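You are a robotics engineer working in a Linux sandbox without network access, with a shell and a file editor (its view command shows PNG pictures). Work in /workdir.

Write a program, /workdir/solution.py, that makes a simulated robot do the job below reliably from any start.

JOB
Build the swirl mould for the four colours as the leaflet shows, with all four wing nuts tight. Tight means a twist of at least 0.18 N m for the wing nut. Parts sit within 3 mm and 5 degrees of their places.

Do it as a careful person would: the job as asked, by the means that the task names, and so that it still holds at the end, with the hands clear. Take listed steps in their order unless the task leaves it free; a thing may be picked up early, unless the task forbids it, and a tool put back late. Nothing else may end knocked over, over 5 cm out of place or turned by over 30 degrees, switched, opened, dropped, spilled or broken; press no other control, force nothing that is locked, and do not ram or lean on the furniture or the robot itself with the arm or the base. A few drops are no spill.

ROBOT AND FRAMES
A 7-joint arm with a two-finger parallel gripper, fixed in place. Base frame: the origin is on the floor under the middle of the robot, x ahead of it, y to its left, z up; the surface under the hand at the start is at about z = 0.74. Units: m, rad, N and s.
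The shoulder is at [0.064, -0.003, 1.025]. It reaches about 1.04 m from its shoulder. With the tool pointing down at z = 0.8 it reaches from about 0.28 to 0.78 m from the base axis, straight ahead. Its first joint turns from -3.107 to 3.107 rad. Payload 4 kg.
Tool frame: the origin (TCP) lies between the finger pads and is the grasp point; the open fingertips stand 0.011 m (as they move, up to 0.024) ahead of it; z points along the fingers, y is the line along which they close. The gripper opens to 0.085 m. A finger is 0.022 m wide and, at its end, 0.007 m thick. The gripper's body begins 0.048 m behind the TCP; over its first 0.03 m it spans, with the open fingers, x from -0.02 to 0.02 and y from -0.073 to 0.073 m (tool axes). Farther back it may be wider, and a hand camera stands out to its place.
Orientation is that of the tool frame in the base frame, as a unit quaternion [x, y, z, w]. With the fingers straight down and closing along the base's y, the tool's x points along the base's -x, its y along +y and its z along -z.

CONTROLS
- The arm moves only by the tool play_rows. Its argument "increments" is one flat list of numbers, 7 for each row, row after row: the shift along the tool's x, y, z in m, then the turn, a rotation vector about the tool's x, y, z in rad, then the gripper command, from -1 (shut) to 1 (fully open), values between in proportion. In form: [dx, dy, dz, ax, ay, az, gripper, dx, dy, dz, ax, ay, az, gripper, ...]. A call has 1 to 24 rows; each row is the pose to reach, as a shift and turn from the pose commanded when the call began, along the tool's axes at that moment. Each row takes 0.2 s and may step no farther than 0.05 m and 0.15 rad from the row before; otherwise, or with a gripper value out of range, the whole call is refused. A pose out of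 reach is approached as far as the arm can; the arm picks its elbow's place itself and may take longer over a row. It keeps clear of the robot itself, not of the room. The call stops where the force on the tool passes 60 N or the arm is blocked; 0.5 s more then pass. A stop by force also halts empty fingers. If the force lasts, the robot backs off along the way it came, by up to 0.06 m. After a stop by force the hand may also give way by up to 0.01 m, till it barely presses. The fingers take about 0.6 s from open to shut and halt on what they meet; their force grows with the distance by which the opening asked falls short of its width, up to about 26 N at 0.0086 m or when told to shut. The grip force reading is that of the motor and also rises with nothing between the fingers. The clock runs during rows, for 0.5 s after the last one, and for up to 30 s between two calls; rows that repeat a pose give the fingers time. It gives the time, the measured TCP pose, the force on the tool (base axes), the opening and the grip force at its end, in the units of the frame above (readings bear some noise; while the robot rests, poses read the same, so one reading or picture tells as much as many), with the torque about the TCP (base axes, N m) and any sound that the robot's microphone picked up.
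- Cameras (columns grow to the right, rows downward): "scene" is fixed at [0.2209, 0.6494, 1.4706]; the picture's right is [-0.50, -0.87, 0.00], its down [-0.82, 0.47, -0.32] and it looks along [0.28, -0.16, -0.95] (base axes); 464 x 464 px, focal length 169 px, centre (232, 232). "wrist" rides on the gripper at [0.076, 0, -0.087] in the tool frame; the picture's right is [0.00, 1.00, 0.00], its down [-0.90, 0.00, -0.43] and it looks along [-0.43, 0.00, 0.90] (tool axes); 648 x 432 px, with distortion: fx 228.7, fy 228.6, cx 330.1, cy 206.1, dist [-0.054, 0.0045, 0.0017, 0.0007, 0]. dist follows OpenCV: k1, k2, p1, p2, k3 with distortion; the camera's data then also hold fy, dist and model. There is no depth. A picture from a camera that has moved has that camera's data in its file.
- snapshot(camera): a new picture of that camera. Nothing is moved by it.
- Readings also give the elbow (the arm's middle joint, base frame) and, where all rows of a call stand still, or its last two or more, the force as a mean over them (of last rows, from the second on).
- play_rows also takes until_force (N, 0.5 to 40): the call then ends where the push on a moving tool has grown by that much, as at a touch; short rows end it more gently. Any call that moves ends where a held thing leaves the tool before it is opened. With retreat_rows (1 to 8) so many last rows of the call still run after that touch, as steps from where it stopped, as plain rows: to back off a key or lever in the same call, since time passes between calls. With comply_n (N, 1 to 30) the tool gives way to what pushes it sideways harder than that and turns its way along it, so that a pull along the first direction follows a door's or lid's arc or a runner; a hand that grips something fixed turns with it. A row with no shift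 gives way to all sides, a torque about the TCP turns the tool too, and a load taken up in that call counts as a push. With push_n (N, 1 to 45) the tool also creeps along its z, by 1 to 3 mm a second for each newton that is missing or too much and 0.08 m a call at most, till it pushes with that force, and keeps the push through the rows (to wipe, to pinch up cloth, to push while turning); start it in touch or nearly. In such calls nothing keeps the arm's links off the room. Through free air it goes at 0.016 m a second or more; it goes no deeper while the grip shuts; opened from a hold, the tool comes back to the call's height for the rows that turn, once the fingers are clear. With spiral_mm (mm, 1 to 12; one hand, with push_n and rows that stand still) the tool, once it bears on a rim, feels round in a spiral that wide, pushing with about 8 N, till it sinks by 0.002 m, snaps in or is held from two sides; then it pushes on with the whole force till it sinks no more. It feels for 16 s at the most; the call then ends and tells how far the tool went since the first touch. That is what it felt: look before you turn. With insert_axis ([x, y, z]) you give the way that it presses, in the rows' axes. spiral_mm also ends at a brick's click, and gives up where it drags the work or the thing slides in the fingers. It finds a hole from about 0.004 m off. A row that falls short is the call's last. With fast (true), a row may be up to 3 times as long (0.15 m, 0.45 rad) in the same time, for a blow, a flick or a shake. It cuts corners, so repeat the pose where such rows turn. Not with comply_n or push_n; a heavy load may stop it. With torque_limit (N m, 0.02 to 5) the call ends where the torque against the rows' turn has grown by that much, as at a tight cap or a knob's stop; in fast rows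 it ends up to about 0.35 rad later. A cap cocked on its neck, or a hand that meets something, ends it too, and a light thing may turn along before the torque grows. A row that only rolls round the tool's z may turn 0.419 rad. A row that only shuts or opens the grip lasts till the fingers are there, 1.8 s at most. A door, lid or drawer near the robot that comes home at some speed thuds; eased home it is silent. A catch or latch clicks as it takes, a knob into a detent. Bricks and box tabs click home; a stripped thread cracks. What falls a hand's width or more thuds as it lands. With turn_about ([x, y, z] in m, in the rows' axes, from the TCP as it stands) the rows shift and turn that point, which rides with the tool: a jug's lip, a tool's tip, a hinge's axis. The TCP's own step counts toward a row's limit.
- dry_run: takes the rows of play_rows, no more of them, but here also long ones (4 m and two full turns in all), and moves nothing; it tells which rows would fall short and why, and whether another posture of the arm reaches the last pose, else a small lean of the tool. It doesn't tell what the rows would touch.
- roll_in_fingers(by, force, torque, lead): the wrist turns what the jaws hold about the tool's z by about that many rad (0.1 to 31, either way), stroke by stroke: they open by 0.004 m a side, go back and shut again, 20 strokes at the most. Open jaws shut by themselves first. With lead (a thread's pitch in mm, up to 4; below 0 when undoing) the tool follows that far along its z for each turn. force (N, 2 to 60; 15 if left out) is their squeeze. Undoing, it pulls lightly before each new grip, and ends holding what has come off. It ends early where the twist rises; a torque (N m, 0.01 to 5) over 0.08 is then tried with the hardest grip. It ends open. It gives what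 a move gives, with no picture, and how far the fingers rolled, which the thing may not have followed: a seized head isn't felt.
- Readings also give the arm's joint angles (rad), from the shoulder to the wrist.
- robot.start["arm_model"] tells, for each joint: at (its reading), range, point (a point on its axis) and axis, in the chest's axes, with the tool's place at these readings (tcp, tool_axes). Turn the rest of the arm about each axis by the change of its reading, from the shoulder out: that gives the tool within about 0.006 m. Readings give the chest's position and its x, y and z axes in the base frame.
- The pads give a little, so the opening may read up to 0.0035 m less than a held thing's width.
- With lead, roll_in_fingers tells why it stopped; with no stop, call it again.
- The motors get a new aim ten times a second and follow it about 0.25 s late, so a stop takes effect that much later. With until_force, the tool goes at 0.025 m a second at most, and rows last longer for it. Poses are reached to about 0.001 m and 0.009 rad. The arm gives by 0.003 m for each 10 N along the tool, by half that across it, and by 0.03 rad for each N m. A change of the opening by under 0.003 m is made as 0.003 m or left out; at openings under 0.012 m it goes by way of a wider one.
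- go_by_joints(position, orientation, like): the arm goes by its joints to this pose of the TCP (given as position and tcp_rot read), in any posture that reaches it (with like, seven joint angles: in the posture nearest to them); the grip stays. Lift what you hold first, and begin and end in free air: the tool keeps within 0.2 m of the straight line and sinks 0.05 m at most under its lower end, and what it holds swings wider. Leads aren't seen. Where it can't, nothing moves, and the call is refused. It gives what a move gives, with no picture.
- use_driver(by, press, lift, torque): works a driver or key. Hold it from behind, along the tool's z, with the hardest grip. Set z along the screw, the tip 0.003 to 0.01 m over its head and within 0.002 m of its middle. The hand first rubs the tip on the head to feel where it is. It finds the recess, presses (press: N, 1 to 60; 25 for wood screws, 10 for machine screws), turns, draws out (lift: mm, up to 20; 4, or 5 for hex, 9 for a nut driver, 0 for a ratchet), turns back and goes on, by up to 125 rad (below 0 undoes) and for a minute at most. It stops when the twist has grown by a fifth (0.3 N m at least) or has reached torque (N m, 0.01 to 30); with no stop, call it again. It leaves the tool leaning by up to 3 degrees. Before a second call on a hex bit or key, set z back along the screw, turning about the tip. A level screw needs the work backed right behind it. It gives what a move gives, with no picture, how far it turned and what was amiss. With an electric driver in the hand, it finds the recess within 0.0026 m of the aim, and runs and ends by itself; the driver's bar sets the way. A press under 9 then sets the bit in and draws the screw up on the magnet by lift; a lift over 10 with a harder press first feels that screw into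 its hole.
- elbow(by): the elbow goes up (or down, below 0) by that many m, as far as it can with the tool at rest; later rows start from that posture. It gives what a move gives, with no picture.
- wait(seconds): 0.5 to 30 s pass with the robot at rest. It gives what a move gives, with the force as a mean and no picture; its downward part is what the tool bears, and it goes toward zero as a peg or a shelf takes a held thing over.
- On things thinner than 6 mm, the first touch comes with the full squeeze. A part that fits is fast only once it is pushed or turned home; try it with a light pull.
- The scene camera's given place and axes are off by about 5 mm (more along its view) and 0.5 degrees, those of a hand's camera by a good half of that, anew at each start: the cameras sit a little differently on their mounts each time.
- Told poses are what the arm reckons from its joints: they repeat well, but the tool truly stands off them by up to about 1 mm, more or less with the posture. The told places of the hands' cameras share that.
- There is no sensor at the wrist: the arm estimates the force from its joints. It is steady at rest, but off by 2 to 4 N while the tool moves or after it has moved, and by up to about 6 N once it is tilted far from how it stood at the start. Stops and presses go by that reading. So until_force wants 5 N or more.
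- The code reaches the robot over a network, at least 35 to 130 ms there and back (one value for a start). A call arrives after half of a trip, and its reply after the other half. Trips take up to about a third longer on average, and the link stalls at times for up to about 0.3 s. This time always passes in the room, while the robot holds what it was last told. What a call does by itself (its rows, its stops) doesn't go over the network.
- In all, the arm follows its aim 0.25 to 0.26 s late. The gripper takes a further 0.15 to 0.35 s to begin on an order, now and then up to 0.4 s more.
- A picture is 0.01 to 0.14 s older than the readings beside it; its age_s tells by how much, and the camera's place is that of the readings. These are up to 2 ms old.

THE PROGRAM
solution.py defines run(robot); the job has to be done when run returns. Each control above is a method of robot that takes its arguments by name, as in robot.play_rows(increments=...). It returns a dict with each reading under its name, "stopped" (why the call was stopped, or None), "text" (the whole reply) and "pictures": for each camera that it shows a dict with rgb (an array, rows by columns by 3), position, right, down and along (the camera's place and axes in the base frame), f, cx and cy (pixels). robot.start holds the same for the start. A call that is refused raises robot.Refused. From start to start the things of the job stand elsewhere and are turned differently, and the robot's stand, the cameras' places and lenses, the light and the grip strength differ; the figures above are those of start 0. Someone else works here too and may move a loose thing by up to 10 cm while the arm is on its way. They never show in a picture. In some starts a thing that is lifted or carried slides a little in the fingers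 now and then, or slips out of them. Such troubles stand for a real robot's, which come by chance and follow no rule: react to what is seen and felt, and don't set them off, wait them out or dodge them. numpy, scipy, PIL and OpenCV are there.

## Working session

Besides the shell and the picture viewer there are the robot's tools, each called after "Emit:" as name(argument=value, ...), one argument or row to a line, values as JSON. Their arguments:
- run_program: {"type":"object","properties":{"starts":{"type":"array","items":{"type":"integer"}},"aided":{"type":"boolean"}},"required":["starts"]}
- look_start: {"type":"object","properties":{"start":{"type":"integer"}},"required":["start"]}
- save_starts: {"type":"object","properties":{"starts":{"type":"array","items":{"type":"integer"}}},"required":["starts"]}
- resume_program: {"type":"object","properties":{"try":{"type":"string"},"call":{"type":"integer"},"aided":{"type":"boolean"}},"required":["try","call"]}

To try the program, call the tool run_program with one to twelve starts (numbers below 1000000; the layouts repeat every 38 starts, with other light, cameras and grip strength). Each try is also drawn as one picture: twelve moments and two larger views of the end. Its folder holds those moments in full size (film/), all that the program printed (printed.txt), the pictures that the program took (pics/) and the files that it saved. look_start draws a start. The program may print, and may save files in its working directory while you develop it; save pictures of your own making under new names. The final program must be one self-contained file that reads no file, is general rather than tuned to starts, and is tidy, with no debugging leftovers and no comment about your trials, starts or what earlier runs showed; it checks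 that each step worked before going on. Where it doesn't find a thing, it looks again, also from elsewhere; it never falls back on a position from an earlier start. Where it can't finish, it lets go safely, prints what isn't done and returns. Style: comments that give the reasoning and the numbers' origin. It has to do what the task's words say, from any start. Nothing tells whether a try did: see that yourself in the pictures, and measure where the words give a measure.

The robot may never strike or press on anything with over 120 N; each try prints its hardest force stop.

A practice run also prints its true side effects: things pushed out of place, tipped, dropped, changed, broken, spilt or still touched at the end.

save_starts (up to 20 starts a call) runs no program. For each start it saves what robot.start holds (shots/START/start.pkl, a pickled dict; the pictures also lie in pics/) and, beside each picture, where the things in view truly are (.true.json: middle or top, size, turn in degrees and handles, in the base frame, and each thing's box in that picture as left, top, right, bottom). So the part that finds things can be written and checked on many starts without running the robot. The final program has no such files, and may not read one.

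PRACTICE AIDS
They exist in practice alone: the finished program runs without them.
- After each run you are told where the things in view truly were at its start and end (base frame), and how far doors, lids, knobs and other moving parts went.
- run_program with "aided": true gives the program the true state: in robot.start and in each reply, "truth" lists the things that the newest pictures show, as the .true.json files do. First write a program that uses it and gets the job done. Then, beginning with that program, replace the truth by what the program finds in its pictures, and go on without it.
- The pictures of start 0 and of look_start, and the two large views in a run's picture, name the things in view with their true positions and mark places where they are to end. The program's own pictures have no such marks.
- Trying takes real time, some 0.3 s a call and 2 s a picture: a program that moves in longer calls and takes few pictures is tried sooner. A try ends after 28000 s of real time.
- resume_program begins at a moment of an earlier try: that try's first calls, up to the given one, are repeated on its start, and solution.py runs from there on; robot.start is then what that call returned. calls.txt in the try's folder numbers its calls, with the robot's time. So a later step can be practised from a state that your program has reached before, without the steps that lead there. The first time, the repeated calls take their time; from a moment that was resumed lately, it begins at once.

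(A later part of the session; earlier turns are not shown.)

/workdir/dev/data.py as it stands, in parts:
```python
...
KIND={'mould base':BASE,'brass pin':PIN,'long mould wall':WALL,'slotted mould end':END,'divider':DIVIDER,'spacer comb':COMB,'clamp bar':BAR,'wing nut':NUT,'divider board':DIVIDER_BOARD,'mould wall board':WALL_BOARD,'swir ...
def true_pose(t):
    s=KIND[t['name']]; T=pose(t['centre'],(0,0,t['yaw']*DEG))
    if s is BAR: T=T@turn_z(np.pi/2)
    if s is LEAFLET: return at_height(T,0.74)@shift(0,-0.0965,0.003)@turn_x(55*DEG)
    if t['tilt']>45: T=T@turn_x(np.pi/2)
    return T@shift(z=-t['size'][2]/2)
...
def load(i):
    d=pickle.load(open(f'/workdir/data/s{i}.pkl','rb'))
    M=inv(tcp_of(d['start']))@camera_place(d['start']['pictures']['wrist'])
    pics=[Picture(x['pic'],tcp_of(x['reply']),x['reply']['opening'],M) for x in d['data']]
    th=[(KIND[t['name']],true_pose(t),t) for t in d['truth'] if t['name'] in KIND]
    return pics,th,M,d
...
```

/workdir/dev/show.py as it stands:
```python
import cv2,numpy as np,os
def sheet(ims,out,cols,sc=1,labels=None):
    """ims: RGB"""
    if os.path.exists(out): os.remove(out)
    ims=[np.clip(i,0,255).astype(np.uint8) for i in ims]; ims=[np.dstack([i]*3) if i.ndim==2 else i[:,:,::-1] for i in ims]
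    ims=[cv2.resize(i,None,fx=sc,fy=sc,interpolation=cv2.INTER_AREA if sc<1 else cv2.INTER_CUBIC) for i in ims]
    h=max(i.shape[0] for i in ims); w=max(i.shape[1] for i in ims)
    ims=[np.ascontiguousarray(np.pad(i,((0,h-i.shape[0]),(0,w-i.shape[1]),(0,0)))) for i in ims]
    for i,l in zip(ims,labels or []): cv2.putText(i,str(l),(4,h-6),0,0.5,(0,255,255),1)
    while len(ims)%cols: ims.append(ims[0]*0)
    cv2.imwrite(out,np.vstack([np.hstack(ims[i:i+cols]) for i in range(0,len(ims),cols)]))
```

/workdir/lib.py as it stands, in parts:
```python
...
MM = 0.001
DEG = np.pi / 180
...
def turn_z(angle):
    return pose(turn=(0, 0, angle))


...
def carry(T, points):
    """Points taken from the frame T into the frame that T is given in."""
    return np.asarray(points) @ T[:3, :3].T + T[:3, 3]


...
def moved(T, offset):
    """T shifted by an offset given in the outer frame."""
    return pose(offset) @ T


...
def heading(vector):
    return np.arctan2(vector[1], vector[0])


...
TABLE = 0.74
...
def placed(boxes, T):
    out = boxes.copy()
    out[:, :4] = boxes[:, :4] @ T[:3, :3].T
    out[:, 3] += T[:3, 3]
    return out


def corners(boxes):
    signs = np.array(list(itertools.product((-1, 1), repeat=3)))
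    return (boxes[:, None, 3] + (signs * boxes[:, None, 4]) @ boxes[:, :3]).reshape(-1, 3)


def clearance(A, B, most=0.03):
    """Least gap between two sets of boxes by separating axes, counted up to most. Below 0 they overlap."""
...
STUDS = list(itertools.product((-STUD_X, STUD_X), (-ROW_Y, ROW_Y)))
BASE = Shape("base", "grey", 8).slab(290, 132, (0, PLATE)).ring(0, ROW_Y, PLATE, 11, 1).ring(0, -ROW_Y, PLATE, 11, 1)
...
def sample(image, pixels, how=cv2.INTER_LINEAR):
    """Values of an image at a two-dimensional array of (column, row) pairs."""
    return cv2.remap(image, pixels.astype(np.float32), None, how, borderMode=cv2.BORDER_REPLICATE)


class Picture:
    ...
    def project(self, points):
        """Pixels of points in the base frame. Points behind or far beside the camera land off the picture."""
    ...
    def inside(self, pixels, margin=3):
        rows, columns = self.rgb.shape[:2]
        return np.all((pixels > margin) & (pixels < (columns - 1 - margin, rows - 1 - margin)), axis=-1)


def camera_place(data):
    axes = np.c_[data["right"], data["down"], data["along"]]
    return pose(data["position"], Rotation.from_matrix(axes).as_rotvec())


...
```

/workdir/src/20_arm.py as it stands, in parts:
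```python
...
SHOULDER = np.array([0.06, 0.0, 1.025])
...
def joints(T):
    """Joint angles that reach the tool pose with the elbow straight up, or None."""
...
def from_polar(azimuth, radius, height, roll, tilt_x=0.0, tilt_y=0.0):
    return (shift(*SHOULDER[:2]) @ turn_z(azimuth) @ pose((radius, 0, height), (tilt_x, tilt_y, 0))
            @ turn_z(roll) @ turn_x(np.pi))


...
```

View /workdir/start0/pics/000_scene.png

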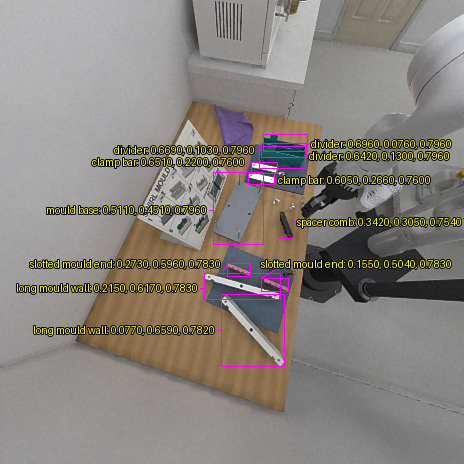

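```bash
cd /workdir && cat > dev/t5.py <<'E'
from data import *
pics,th,M,d=load(0)
sheet([p.rgb for p in pics[:9]],'/workdir/v/a.png',3,0.9)
for s,T,t in th: print(t)
E
python dev/t5.py
```

```text
{'name': 'mould base', 'centre': [0.511, 0.451, 0.796], 'size': [0.29, 0.132, 0.112], 'yaw': 126.0, 'tilt': 0, 'foot_top_z': [0.74, 0.852]}
{'name': 'brass pin', 'centre': [0.161, 0.432, 0.798], 'size': [0.01, 0.01, 0.1], 'yaw': -52.0, 'tilt': 0, 'foot_top_z': [0.748, 0.848]}
{'name': 'brass pin', 'centre': [0.208, 0.469, 0.798], 'size': [0.01, 0.01, 0.1], 'yaw': -52.0, 'tilt': 0, 'foot_top_z': [0.748, 0.848]}
{'name': 'long mould wall', 'centre': [0.077, 0.659, 0.782], 'size': [0.282, 0.02, 0.07], 'yaw': 15.0, 'tilt': 6, 'foot_top_z': [0.74, 0.824]}
{'name': 'long mould wall', 'centre': [0.215, 0.617, 0.783], 'size': [0.282, 0.02, 0.07], 'yaw': 45.0, 'tilt': 0, 'foot_top_z': [0.748, 0.818]}
{'name': 'slotted mould end', 'centre': [0.155, 0.504, 0.783], 'size': [0.092, 0.012, 0.07], 'yaw': 38.0, 'tilt': 0, 'foot_top_z': [0.748, 0.818]}
{'name': 'slotted mould end', 'centre': [0.273, 0.596, 0.783], 'size': [0.092, 0.012, 0.07], 'yaw': 38.0, 'tilt': 0, 'foot_top_z': [0.748, 0.818]}
{'name': 'divider', 'centre': [0.642, 0.13, 0.796], 'size': [0.216, 0.003, 0.096], 'yaw': 45.0, 'tilt': 0, 'foot_top_z': [0.748, 0.844]}
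{'name': 'divider', 'centre': [0.669, 0.103, 0.796], 'size': [0.216, 0.003, 0.096], 'yaw': -135.0, 'tilt': 0, 'foot_top_z': [0.748, 0.844]}
{'name': 'divider', 'centre': [0.696, 0.076, 0.796], 'size': [0.216, 0.003, 0.096], 'yaw': 45.0, 'tilt': 0, 'foot_top_z': [0.748, 0.844]}
{'name': 'spacer comb', 'centre': [0.342, 0.305, 0.754], 'size': [0.126, 0.022, 0.028], 'yaw': 164.0, 'tilt': 0, 'foot_top_z': [0.74, 0.768]}
{'name': 'clamp bar', 'centre': [0.605, 0.266, 0.76], 'size': [0.03, 0.126, 0.008], 'yaw': -45.0, 'tilt': 0, 'foot_top_z': [0.756, 0.764]}
{'name': 'clamp bar', 'centre': [0.651, 0.22, 0.76], 'size': [0.03, 0.126, 0.008], 'yaw': -45.0, 'tilt': 0, 'foot_top_z': [0.756, 0.764]}
{'name': 'wing nut', 'centre': [0.391, 0.164, 0.747], 'size': [0.035, 0.015, 0.021], 'yaw': 158.0, 'tilt': 90, 'foot_top_z': [0.74, 0.755]}
{'name': 'wing nut', 'centre': [0.574, 0.161, 0.755], 'size': [0.035, 0.015, 0.021], 'yaw': -156.0, 'tilt': 90, 'foot_top_z': [0.748, 0.763]}
{'name': 'wing nut', 'centre': [0.404, 0.219, 0.747], 'size': [0.035, 0.015, 0.021], 'yaw': 117.0, 'tilt': 90, 'foot_top_z': [0.74, 0.755]}
{'name': 'divider board', 'centre': [0.623, 0.149, 0.753], 'size': [0.25, 0.3, 0.026], 'yaw': -45.0, 'tilt': 0, 'foot_top_z': [0.74, 0.766]}
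{'name': 'wing nut', 'centre': [0.466, 0.27, 0.747], 'size': [0.035, 0.015, 0.021], 'yaw': -92.0, 'tilt': 90, 'foot_top_z': [0.74, 0.755]}
{'name': 'mould wall board', 'centre': [0.193, 0.577, 0.756], 'size': [0.25, 0.3, 0.033], 'yaw': -52.0, 'tilt': 0, 'foot_top_z': [0.74, 0.773]}
{'name': 'swirl mould leaflet', 'centre': [0.648, 0.608, 0.873], 'size': [0.42, 0.193, 0.265], 'yaw': -47.0, 'tilt': 0, 'foot_top_z': [0.74, 1.005]}
```

View /workdir/v/a.png

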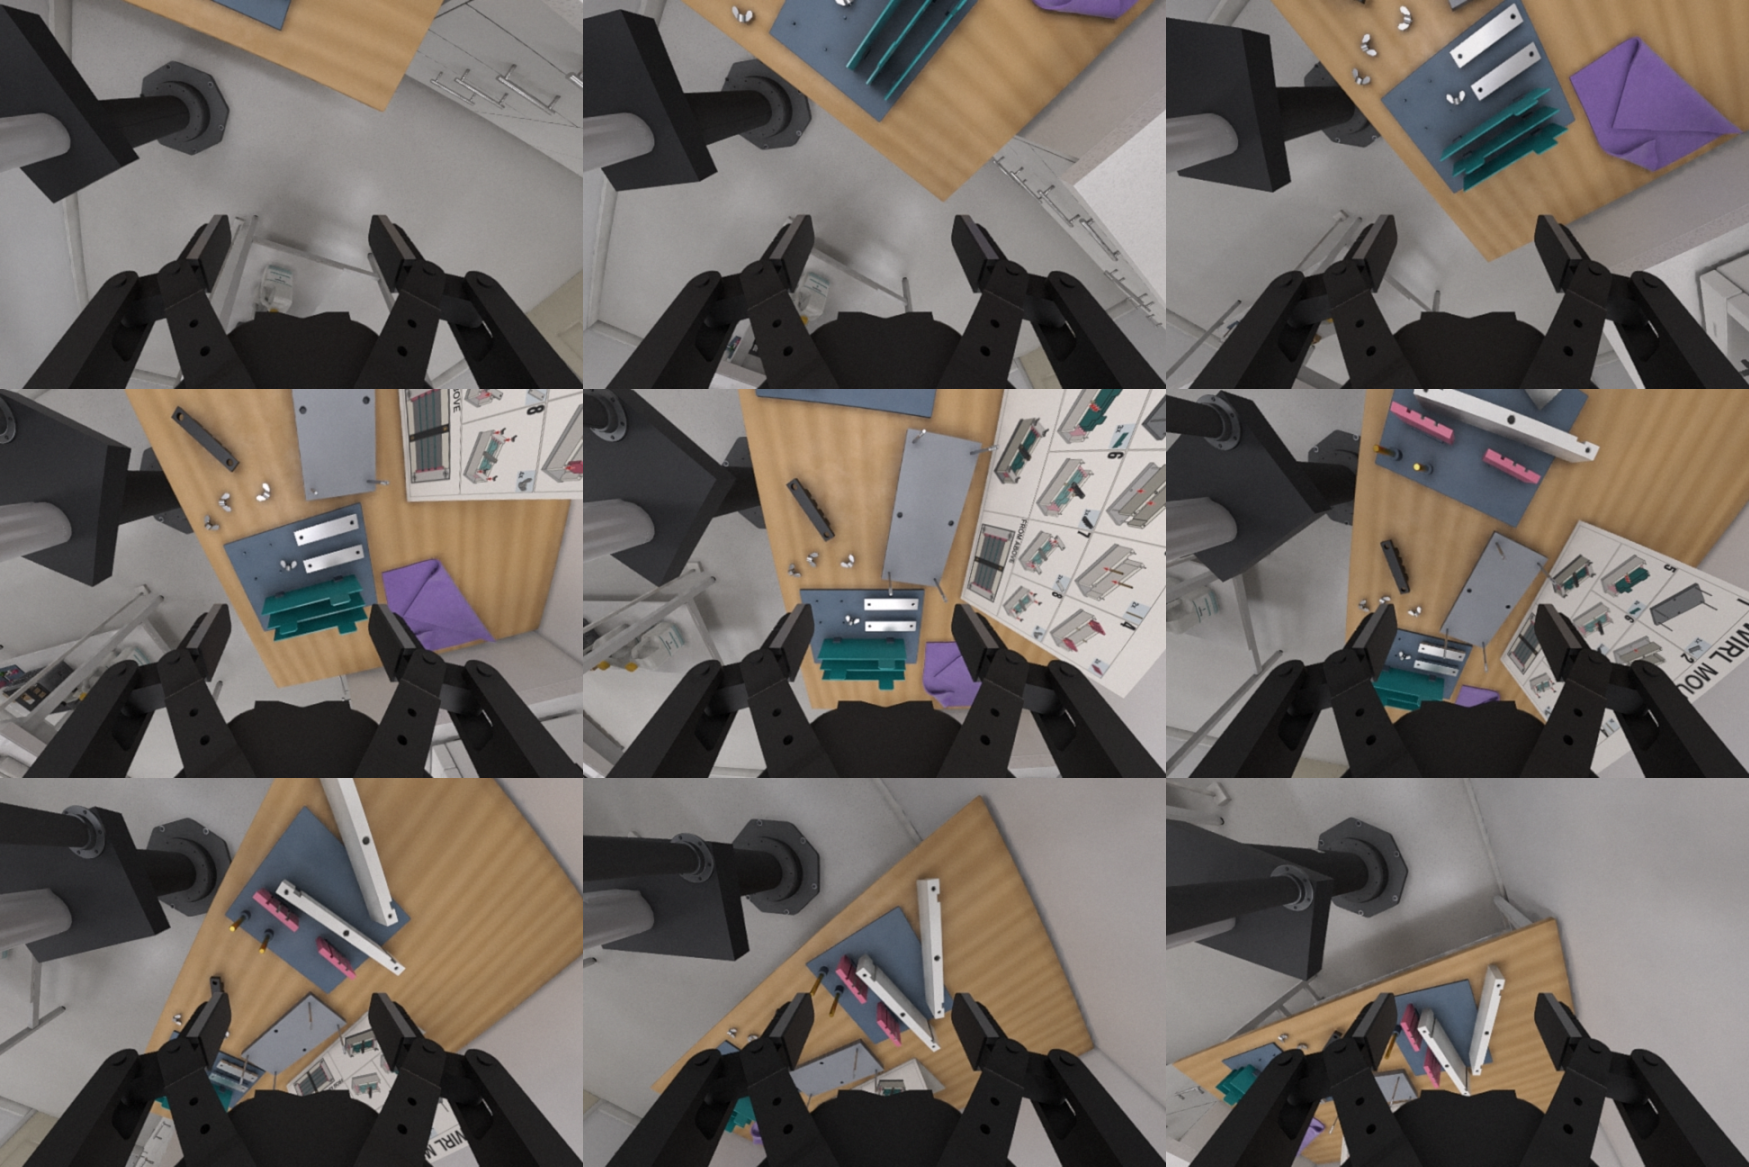

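```bash
cd /workdir && ls shots/0 shots/0/pics && cat tab2.py | head -30 && cat > dev/t6.py <<'E'
from data import *
import json
ims=[]
for i in range(38):
    st=pickle.load(open(f'/workdir/shots/{i}/start.pkl','rb'))
    sc=st['pictures']['scene']
    p=Picture(sc,np.eye(4),0.085,camera_place(sc))
    xs=np.arange(-0.8,1.5,0.005); X,Y=np.meshgrid(xs,xs)
    px=p.project(np.dstack([X,Y,0*X+TABLE])); o=sample(p.rgb,px)*p.inside(px)[...,None]
    l=np.log(o+4); a=l[...,0]-l[...,1]; b=l[...,1]-l[...,2]
    m=((a>0.08)&(a<0.6)&(b>0.15)&(b<0.75)).astype(np.uint8)
    m=cv2.morphologyEx(m,cv2.MORPH_OPEN,np.ones((5,5)))
    n,lab,stt,c=cv2.connectedComponentsWithStats(cv2.dilate(m,np.ones((9,9))))
    k=1+np.argmax(stt[1:,4])
    pts=np.c_[X[(lab==k)&(m>0)],Y[(lab==k)&(m>0)]].astype(np.float32)
    r=cv2.minAreaRect(pts); 
    ang=r[2]*DEG; u=np.array([np.cos(ang),np.sin(ang)]); v=np.array([-u[1],u[0]])
    if r[1][0]>r[1][1]: u,v=v,-u
    if u@r[0]<0: u,v=-u,-v
    print(i,np.round(sc['position'],2),round(sc['f']),sc['rgb'].shape[:2],'dir %.1f'%(heading(u)/DEG),'x',np.round([(pts@u).min(),(pts@u).max()],3),'y',np.round([(pts@v).min(),(pts@v).max()],3),np.round(st['position'],2))
    cv2.polylines(o,[((cv2.boxPoints(r)+0.8)/0.005).astype(np.int32)],True,(255,0,0),1)
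    ims.append(o[::-1])
sheet(ims,'/workdir/v/a.png',8,0.5,list(range(38)))
E
python dev/t6.py
```

```text
shots/0:
pics
start.pkl

shots/0/pics:
000_scene.json
000_scene.png
000_scene.true.json
000_wrist.json
000_wrist.png
000_wrist.true.json
import json,pickle,numpy as np,sys
for i in range(38):
    d=pickle.load(open(f'shots/{i}/start.pkl','rb'))
    th={}
    for c in ('scene','wrist'):
        for t in json.load(open(f'shots/{i}/pics/000_{c}.true.json'))['things']:
            th[(t['name'],tuple(t['centre']))]=t
    T=list(th.values())
    g=lambda n:[t for t in T if t['name']==n]
    f=lambda t:f"({t['centre'][0]:.2f},{t['centre'][1]:.2f},{t['centre'][2]:.3f} y{t['yaw']:.0f} t{t['tilt']})"
    print(i,'P',np.round(d['position'],2),'base',*map(f,g('mould base')),'W',*map(f,g('long mould wall')),'C',*map(f,g('spacer comb')),'D',*map(f,g('divider')[-1:]))
    print('      N',*map(f,g('wing nut')), {t['name'] for t in T}-{'mould base','long mould wall','spacer comb','divider','wing nut','clamp bar','brass pin','slotted mould end','mould wall board','divider board'} or '')
0 [0.22 0.65 1.47] 169 (464, 464) dir 45.0 x [0.336 1.135] y [-0.697  0.636] [0.29 0.33 1.05]
1 [0.22 0.65 1.31] 156 (464, 464) dir 45.0 x [0.392 1.199] y [-0.64  0.7 ] [0.22 0.41 1.07]
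2 [0.22 0.65 1.47] 172 (464, 464) dir 45.0 x [0.283 1.089] y [-0.735  0.598] [ 0.49 -0.07  0.98]
3 [ 0.4  -0.5   1.47] 221 (464, 464) dir 45.0 x [0.332 1.163] y [-0.764  0.594] [0.1  0.45 1.  ]
4 [ 0.4  -0.5   1.31] 180 (464, 464) dir 45.4 x [0.366 1.185] y [-0.714  0.624] [0.31 0.37 1.02]
5 [0.4  0.5  1.31] 156 (464, 464) dir 0.0 x [0.445 1.255] y [-0.68   0.685] [ 0.44 -0.31  1.04]
6 [ 0.4  -0.5   1.31] 207 (464, 464) dir 45.7 x [0.37  1.169] y [-0.752  0.568] [0.42 0.19 1.06]
7 [0.4  0.65 1.47] 199 (464, 464) dir 45.0 x [0.392 1.191] y [-0.622  0.59 ] [0.47 0.27 1.01]
8 [0.4  0.65 1.47] 179 (464, 464) dir 45.2 x [0.389 1.193] y [-0.654  0.685] [0.28 0.38 1.08]
9 [ 0.4  -0.5   1.47] 200 (464, 464) dir 44.0 x [0.323 1.152] y [-0.648  0.712] [0.02 0.44 1.07]
10 [ 0.4  -0.65  1.47] 185 (464, 464) dir 43.7 x [0.323 1.212] y [-0.749  0.604] [0.49 0.25 1.  ]
11 [ 0.22 -0.5   1.31] 188 (464, 464) dir 44.1 x [0.355 1.138] y [-0.738  0.572] [0.42 0.19 1.07]
12 [ 0.4  -0.64  1.47] 175 (464, 464) dir 44.7 x [0.285 1.105] y [-0.84   0.504] [0.35 0.32 1.  ]
13 [ 0.4  -0.65  1.47] 183 (464, 464) dir 0.0 x [0.245 1.04 ] y [-0.765  0.55 ] [0.42 0.17 1.01]
14 [ 0.4  -0.5   1.31] 185 (464, 464) dir 45.2 x [0.411 1.246] y [-0.714  0.626] [0.45 0.1  1.04]
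15 [ 0.22 -0.5   1.31] 237 (464, 464) dir 45.3 x [0.369 1.181] y [-0.659  0.383] [0.35 0.3  1.08]
16 [ 0.4  -0.5   1.47] 236 (464, 464) dir 45.7 x [0.273 1.089] y [-0.702  0.632] [0.04 0.46 1.05]
17 [ 0.22 -0.5   1.47] 182 (464, 464) dir 45.0 x [0.339 1.195] y [-0.856  0.506] [0.34 0.31 1.01]
18 [ 0.4  -0.5   1.47] 236 (464, 464) dir 45.3 x [0.316 1.144] y [-0.759  0.596] [0.27 0.37 1.07]
19 [ 0.4  -0.5   1.31] 207 (464, 464) dir 45.7 x [0.313 1.123] y [-0.872  0.456] [ 0.5  -0.12  1.04]
20 [ 0.22 -0.5   1.31] 222 (464, 464) dir 46.0 x [0.274 1.143] y [-0.786  0.597] [0.3  0.34 0.99]
21 [ 0.22 -0.65  1.31] 212 (464, 464) dir 46.0 x [0.264 1.104] y [-0.727  0.615] [0.54 0.05 1.  ]
22 [ 0.4  -0.5   1.47] 222 (464, 464) dir 43.8 x [0.272 1.097] y [-0.683  0.671] [0.47 0.27 1.01]
23 [0.4  0.65 1.31] 211 (464, 464) dir 45.0 x [0.332 1.11 ] y [-0.87   0.488] [0.25 0.4  1.03]
24 [ 0.22 -0.65  1.47] 234 (464, 464) dir -0.0 x [0.24  1.035] y [-0.705  0.61 ] [0.37 0.28 0.99]
25 [ 0.4  -0.5   1.47] 189 (464, 464) dir 45.0 x [0.29  1.128] y [-0.711  0.665] [0.41 0.15 1.08]
26 [ 0.4  -0.5   1.47] 240 (464, 464) dir 44.8 x [0.367 1.201] y [-0.715  0.632] [0.26 0.38 1.07]
27 [ 0.4  -0.5   1.31] 216 (464, 464) dir 44.6 x [0.284 1.107] y [-0.741  0.604] [0.45 0.07 1.09]
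28 [ 0.4  -0.5   1.31] 208 (464, 464) dir 44.6 x [0.274 1.075] y [-0.792  0.544] [0.42 0.07 1.08]
29 [ 0.22 -0.5   1.47] 219 (464, 464) dir 44.6 x [0.588 1.146] y [-0.743  0.607] [0.44 0.11 1.02]
30 [0.05 0.5  1.31] 156 (464, 464) dir 45.9 x [0.402 1.216] y [-0.725  0.636] [0.46 0.04 1.04]
31 [ 0.4  -0.5   1.31] 223 (464, 464) dir 45.0 x [0.382 1.213] y [-0.813  0.53 ] [0.14 0.42 1.07]
32 [ 0.4  -0.5   1.47] 187 (464, 464) dir 45.0 x [0.318 1.163] y [-0.803  0.569] [0.24 0.39 1.09]
33 [ 0.4  -0.65  1.47] 240 (464, 464) dir 46.3 x [0.262 1.079] y [-0.862  0.475] [0.48 0.25 1.04]
34 [ 0.4  -0.5   1.31] 210 (464, 464) dir 45.0 x [0.382 1.209] y [-0.757  0.583] [0.45 0.09 1.03]
35 [ 0.22 -0.5   1.31] 218 (464, 464) dir 45.0 x [0.329 1.163] y [-0.7    0.651] [0.35 0.3  1.06]
36 [ 0.4  -0.5   1.31] 215 (464, 464) dir 44.6 x [0.33  1.153] y [-0.655  0.692] [0.46 0.03 1.09]
37 [ 0.22 -0.65  1.47] 233 (464, 464) dir -0.0 x [0.24  1.045] y [-0.795  0.555] [0.45 0.13 1.05]
```

View /workdir/v/a.png

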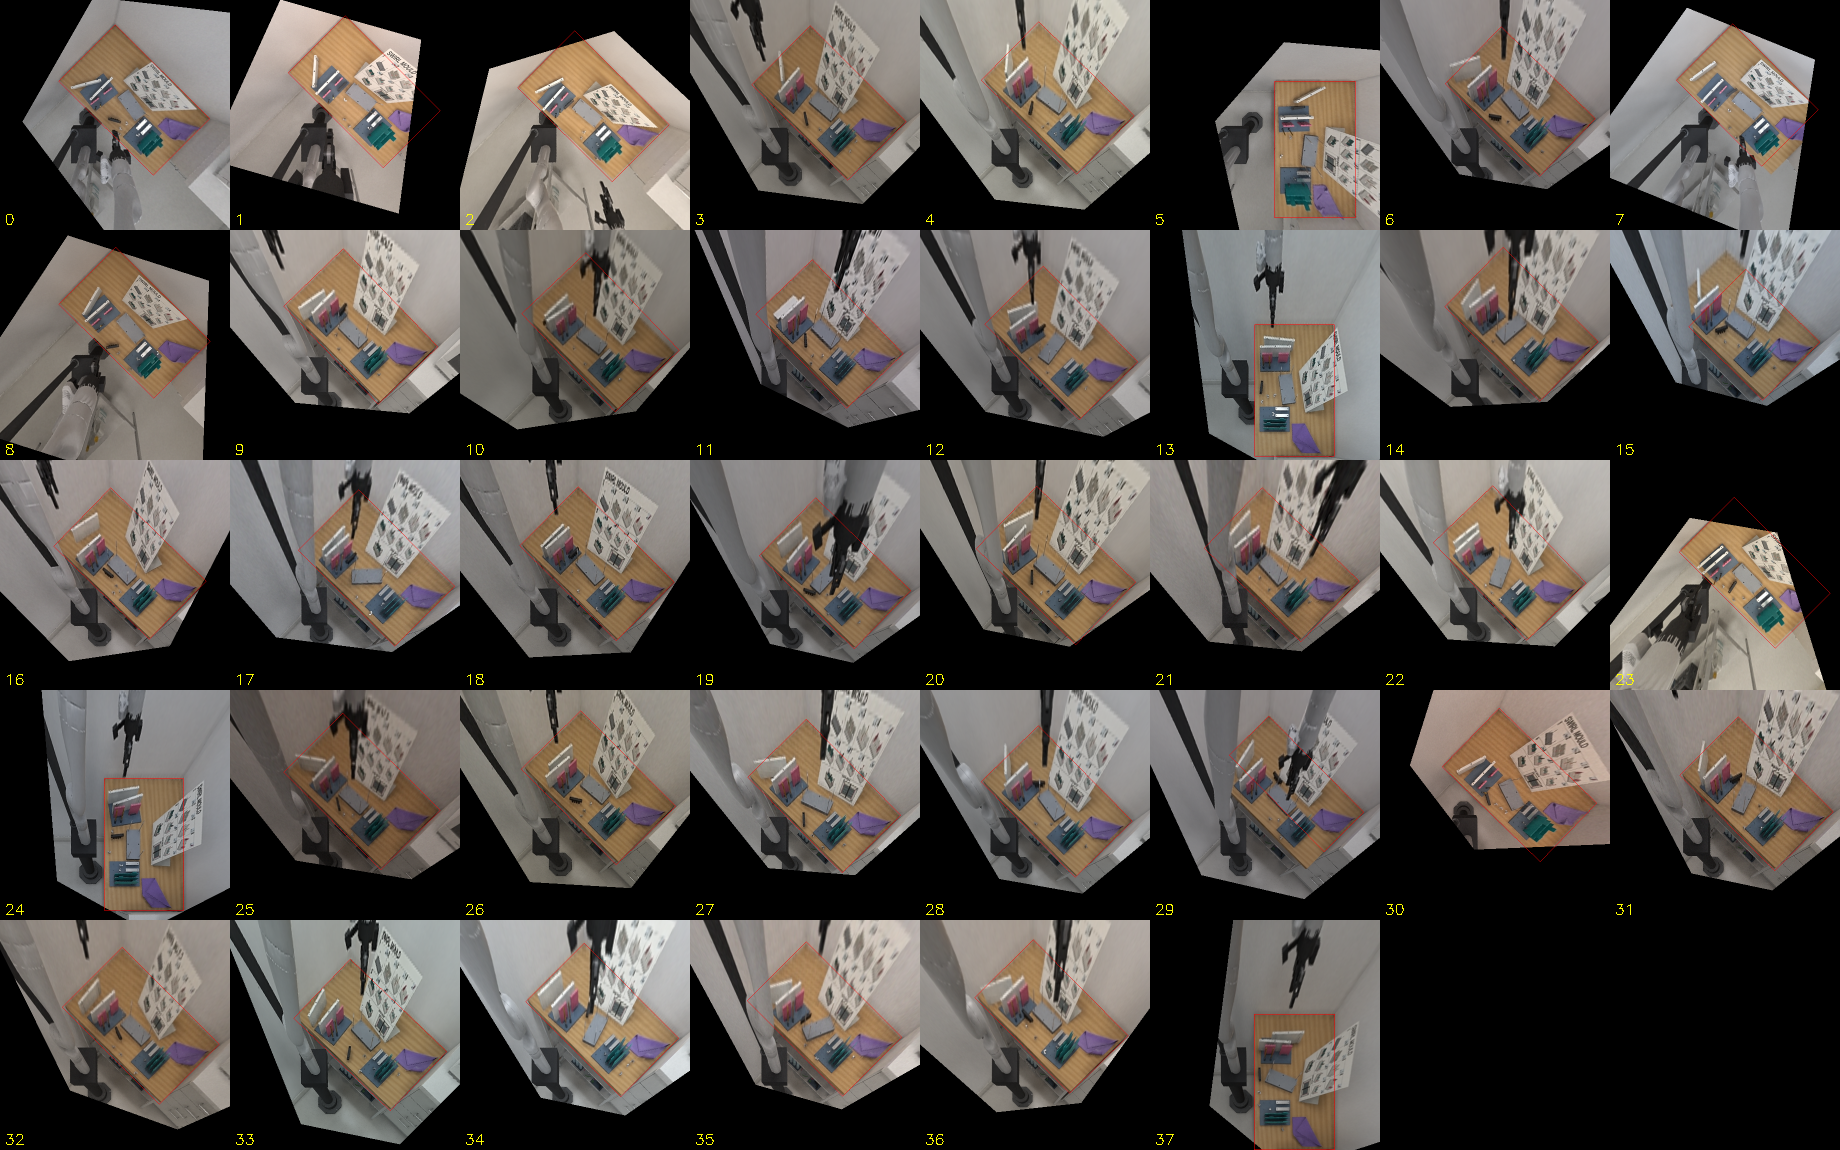

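```bash
cd /workdir && cat > dev/t7.py <<'E'
from data import *
import json
for z in (0.82,0.85,0.87,0.9,0.93):
    print(z,max(r for r in np.arange(0.5,0.8,0.002) if joints(from_polar(0,r,z,0)) is not None))
def things(i):
    th={}
    for c in ('scene','wrist'):
        for t in json.load(open(f'/workdir/shots/{i}/pics/000_{c}.true.json'))['things']:
            th[(t['name'],tuple(t['centre']))]=t
    return [(KIND[t['name']],true_pose(t),t) for t in th.values() if t['name'] in KIND]
if __name__=='__main__':
  for i in range(38):
    th=things(i)
    b=[T for s,T,t in th if s is BASE]
    if not b: print(i,'no base'); continue
    B=b[0]; S=np.c_[np.array(STUDS)*MM,np.zeros(4)]
    rho=lambda T:np.hypot(*(carry(T,S)-SHOULDER)[:,:2].T)
    obs=np.vstack([placed(s.boxes,T) for s,T,t in th if s is not BASE])
    best=None
    if rho(B).max()>0.70:
        c=[]
        for dx in np.arange(-0.2,0.1,0.01):
          for dy in np.arange(-0.2,0.1,0.01):
            for a in np.arange(-90,91,5)*DEG:
                T=moved(B@turn_z(a),(dx,dy,0))
                if rho(T).max()<0.70: c.append((max(np.hypot(dx,dy)/0.05,abs(a)/DEG/30),dx,dy,a,T))
        c.sort(key=lambda x:x[0])
        for x in c[:3000]:
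            if clearance(placed(BASE.boxes,x[4]),obs)>0.003: best=x;break
        print(i,np.sort(rho(B)),'free',np.round([c[0][1],c[0][2],c[0][3]/DEG],2),'clear',best and np.round([best[1],best[2],best[3]/DEG],2),len(th))
    else: print(i,np.sort(rho(B)))
E
python dev/t7.py
```

```text
0.82 0.7140000000000002
0.85 0.7080000000000002
0.87 0.7040000000000002
0.9 0.6980000000000002
0.93 0.6880000000000002
0 [0.579 0.62  0.682 0.718] free [-0.01 -0.01  5.  ] clear [-0.01 -0.01  5.  ] 16
1 [0.644 0.646 0.746 0.748] free [-0.03 -0.04  0.  ] clear [ -0.05  -0.1  -40.  ] 16
2 [0.5   0.538 0.604 0.635]
3 [0.567 0.605 0.671 0.703] free [ 0.  0. -5.] clear [ 0.  0. -5.] 15
4 [0.608 0.636 0.711 0.736] free [-0.02 -0.02 -5.  ] clear [-0.02 -0.02 -5.  ] 16
5 [0.663 0.695 0.767 0.795] free [-0.09  0.    5.  ] clear [-0.09  0.    5.  ] 16
6 [0.612 0.624 0.715 0.725] free [-0.02 -0.02  0.  ] clear [-0.02 -0.02  0.  ] 16
7 [0.618 0.653 0.722 0.752] free [ -0.03  -0.03 -10.  ] clear [ -0.03  -0.03 -10.  ] 16
8 [0.619 0.665 0.723 0.763] free [-0.04 -0.03 10.  ] clear [-0.04 -0.03 10.  ] 16
9 [0.522 0.549 0.625 0.648]
10 [0.518 0.572 0.622 0.668]
11 [0.634 0.647 0.737 0.748] free [-0.04 -0.03 -5.  ] clear [-0.04 -0.03 -5.  ] 16
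12 [0.397 0.446 0.638 0.67 ]
13 [0.44  0.523 0.544 0.613]
14 [0.533 0.548 0.784 0.795] free [ -0.06  -0.06 -50.  ] clear [ -0.06  -0.06 -50.  ] 16
15 [0.646 0.65  0.748 0.752] free [-0.04 -0.04  0.  ] clear None 16
16 [0.489 0.504 0.591 0.604]
17 [0.443 0.507 0.668 0.712] free [-0.01 -0.01 -5.  ] clear [-0.01 -0.01 -5.  ] 16
18 [0.549 0.549 0.65  0.651]
19 [0.438 0.472 0.686 0.708] free [-0.01  0.   -5.  ] clear [-0.01  0.   -5.  ] 16
20 [0.498 0.527 0.602 0.625]
21 [0.471 0.495 0.573 0.593]
22 [0.368 0.422 0.606 0.64 ]
23 [0.538 0.589 0.642 0.685]
24 [0.427 0.451 0.53  0.549]
25 [0.478 0.487 0.58  0.587]
26 [0.636 0.651 0.739 0.752] free [-0.03 -0.04 -5.  ] clear [-0.03 -0.04 -5.  ] 16
27 [0.447 0.549 0.559 0.643]
28 [0.522 0.523 0.624 0.625]
29 [0.549 0.563 0.652 0.663]
30 [0.538 0.628 0.641 0.718] free [-0.01 -0.01  5.  ] clear [-0.01 -0.01  5.  ] 16
31 [0.47  0.52  0.708 0.743] free [-0.03 -0.02 20.  ] clear [-0.03 -0.02 20.  ] 16
32 [0.559 0.599 0.663 0.697]
33 [0.542 0.584 0.645 0.682]
34 [0.473 0.526 0.709 0.745] free [-0.04 -0.01 25.  ] clear [-0.01 -0.04 25.  ] 16
35 [0.423 0.469 0.665 0.695]
36 [0.584 0.616 0.687 0.715] free [ 0.   -0.01  5.  ] clear [ 0.   -0.01  5.  ] 16
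37 [0.332 0.35  0.584 0.594]
```

```bash
cd /workdir && cat >> dev/data.py <<'E'
def things(i):
    import json
    th={}
    for c in ('scene','wrist'):
        for t in json.load(open(f'/workdir/shots/{i}/pics/000_{c}.true.json'))['things']:
            th[(t['name'],tuple(t['centre']))]=t
    return [(KIND[t['name']],true_pose(t),t) for t in th.values() if t['name'] in KIND]
COL={'base':(150,150,160),'wall':(255,255,255),'pin':(255,200,0),'end':(255,100,160),'divider':(0,200,200),'comb':(120,90,60),'bar':(200,200,255),'nut':(255,60,60),'leaflet':(200,200,120)}
def topview(items,extra=(),sc=500,x0=-0.25,y0=-0.55,n=1.5):
    im=np.zeros((int(n*sc),int(n*sc),3),np.uint8)
    px=lambda P:(np.c_[(y0+n-P[:,1])*sc,(x0+n-P[:,0])*sc]*16).astype(np.int32)
    cv2.circle(im,tuple(int(v) for v in px(SHOULDER[None])[0]),int(0.70*sc*16),(0,90,0),1,cv2.LINE_AA,4)
    for boxes,col in [(placed(it[0].boxes,it[1]),COL.get(it[0].name,(70,90,130))) for it in items]+list(extra):
        for b in boxes: cv2.polylines(im,[cv2.convexHull(px(corners(b[None])))],True,col,1,cv2.LINE_AA,4)
    return im
E
cat > dev/t8.py <<'E'
from data import *
L=[1,5,7,8,11,14,15,26,31,34,4,6]
sheet([topview(things(i),sc=480,x0=-0.05,y0=-0.1,n=1.0) if i!=5 else topview(things(i),sc=480,x0=0.2,y0=-0.45,n=1.0) for i in L],'/workdir/v/a.png',4,1,L)
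E
python dev/t8.py
```

```text
(no output)
```

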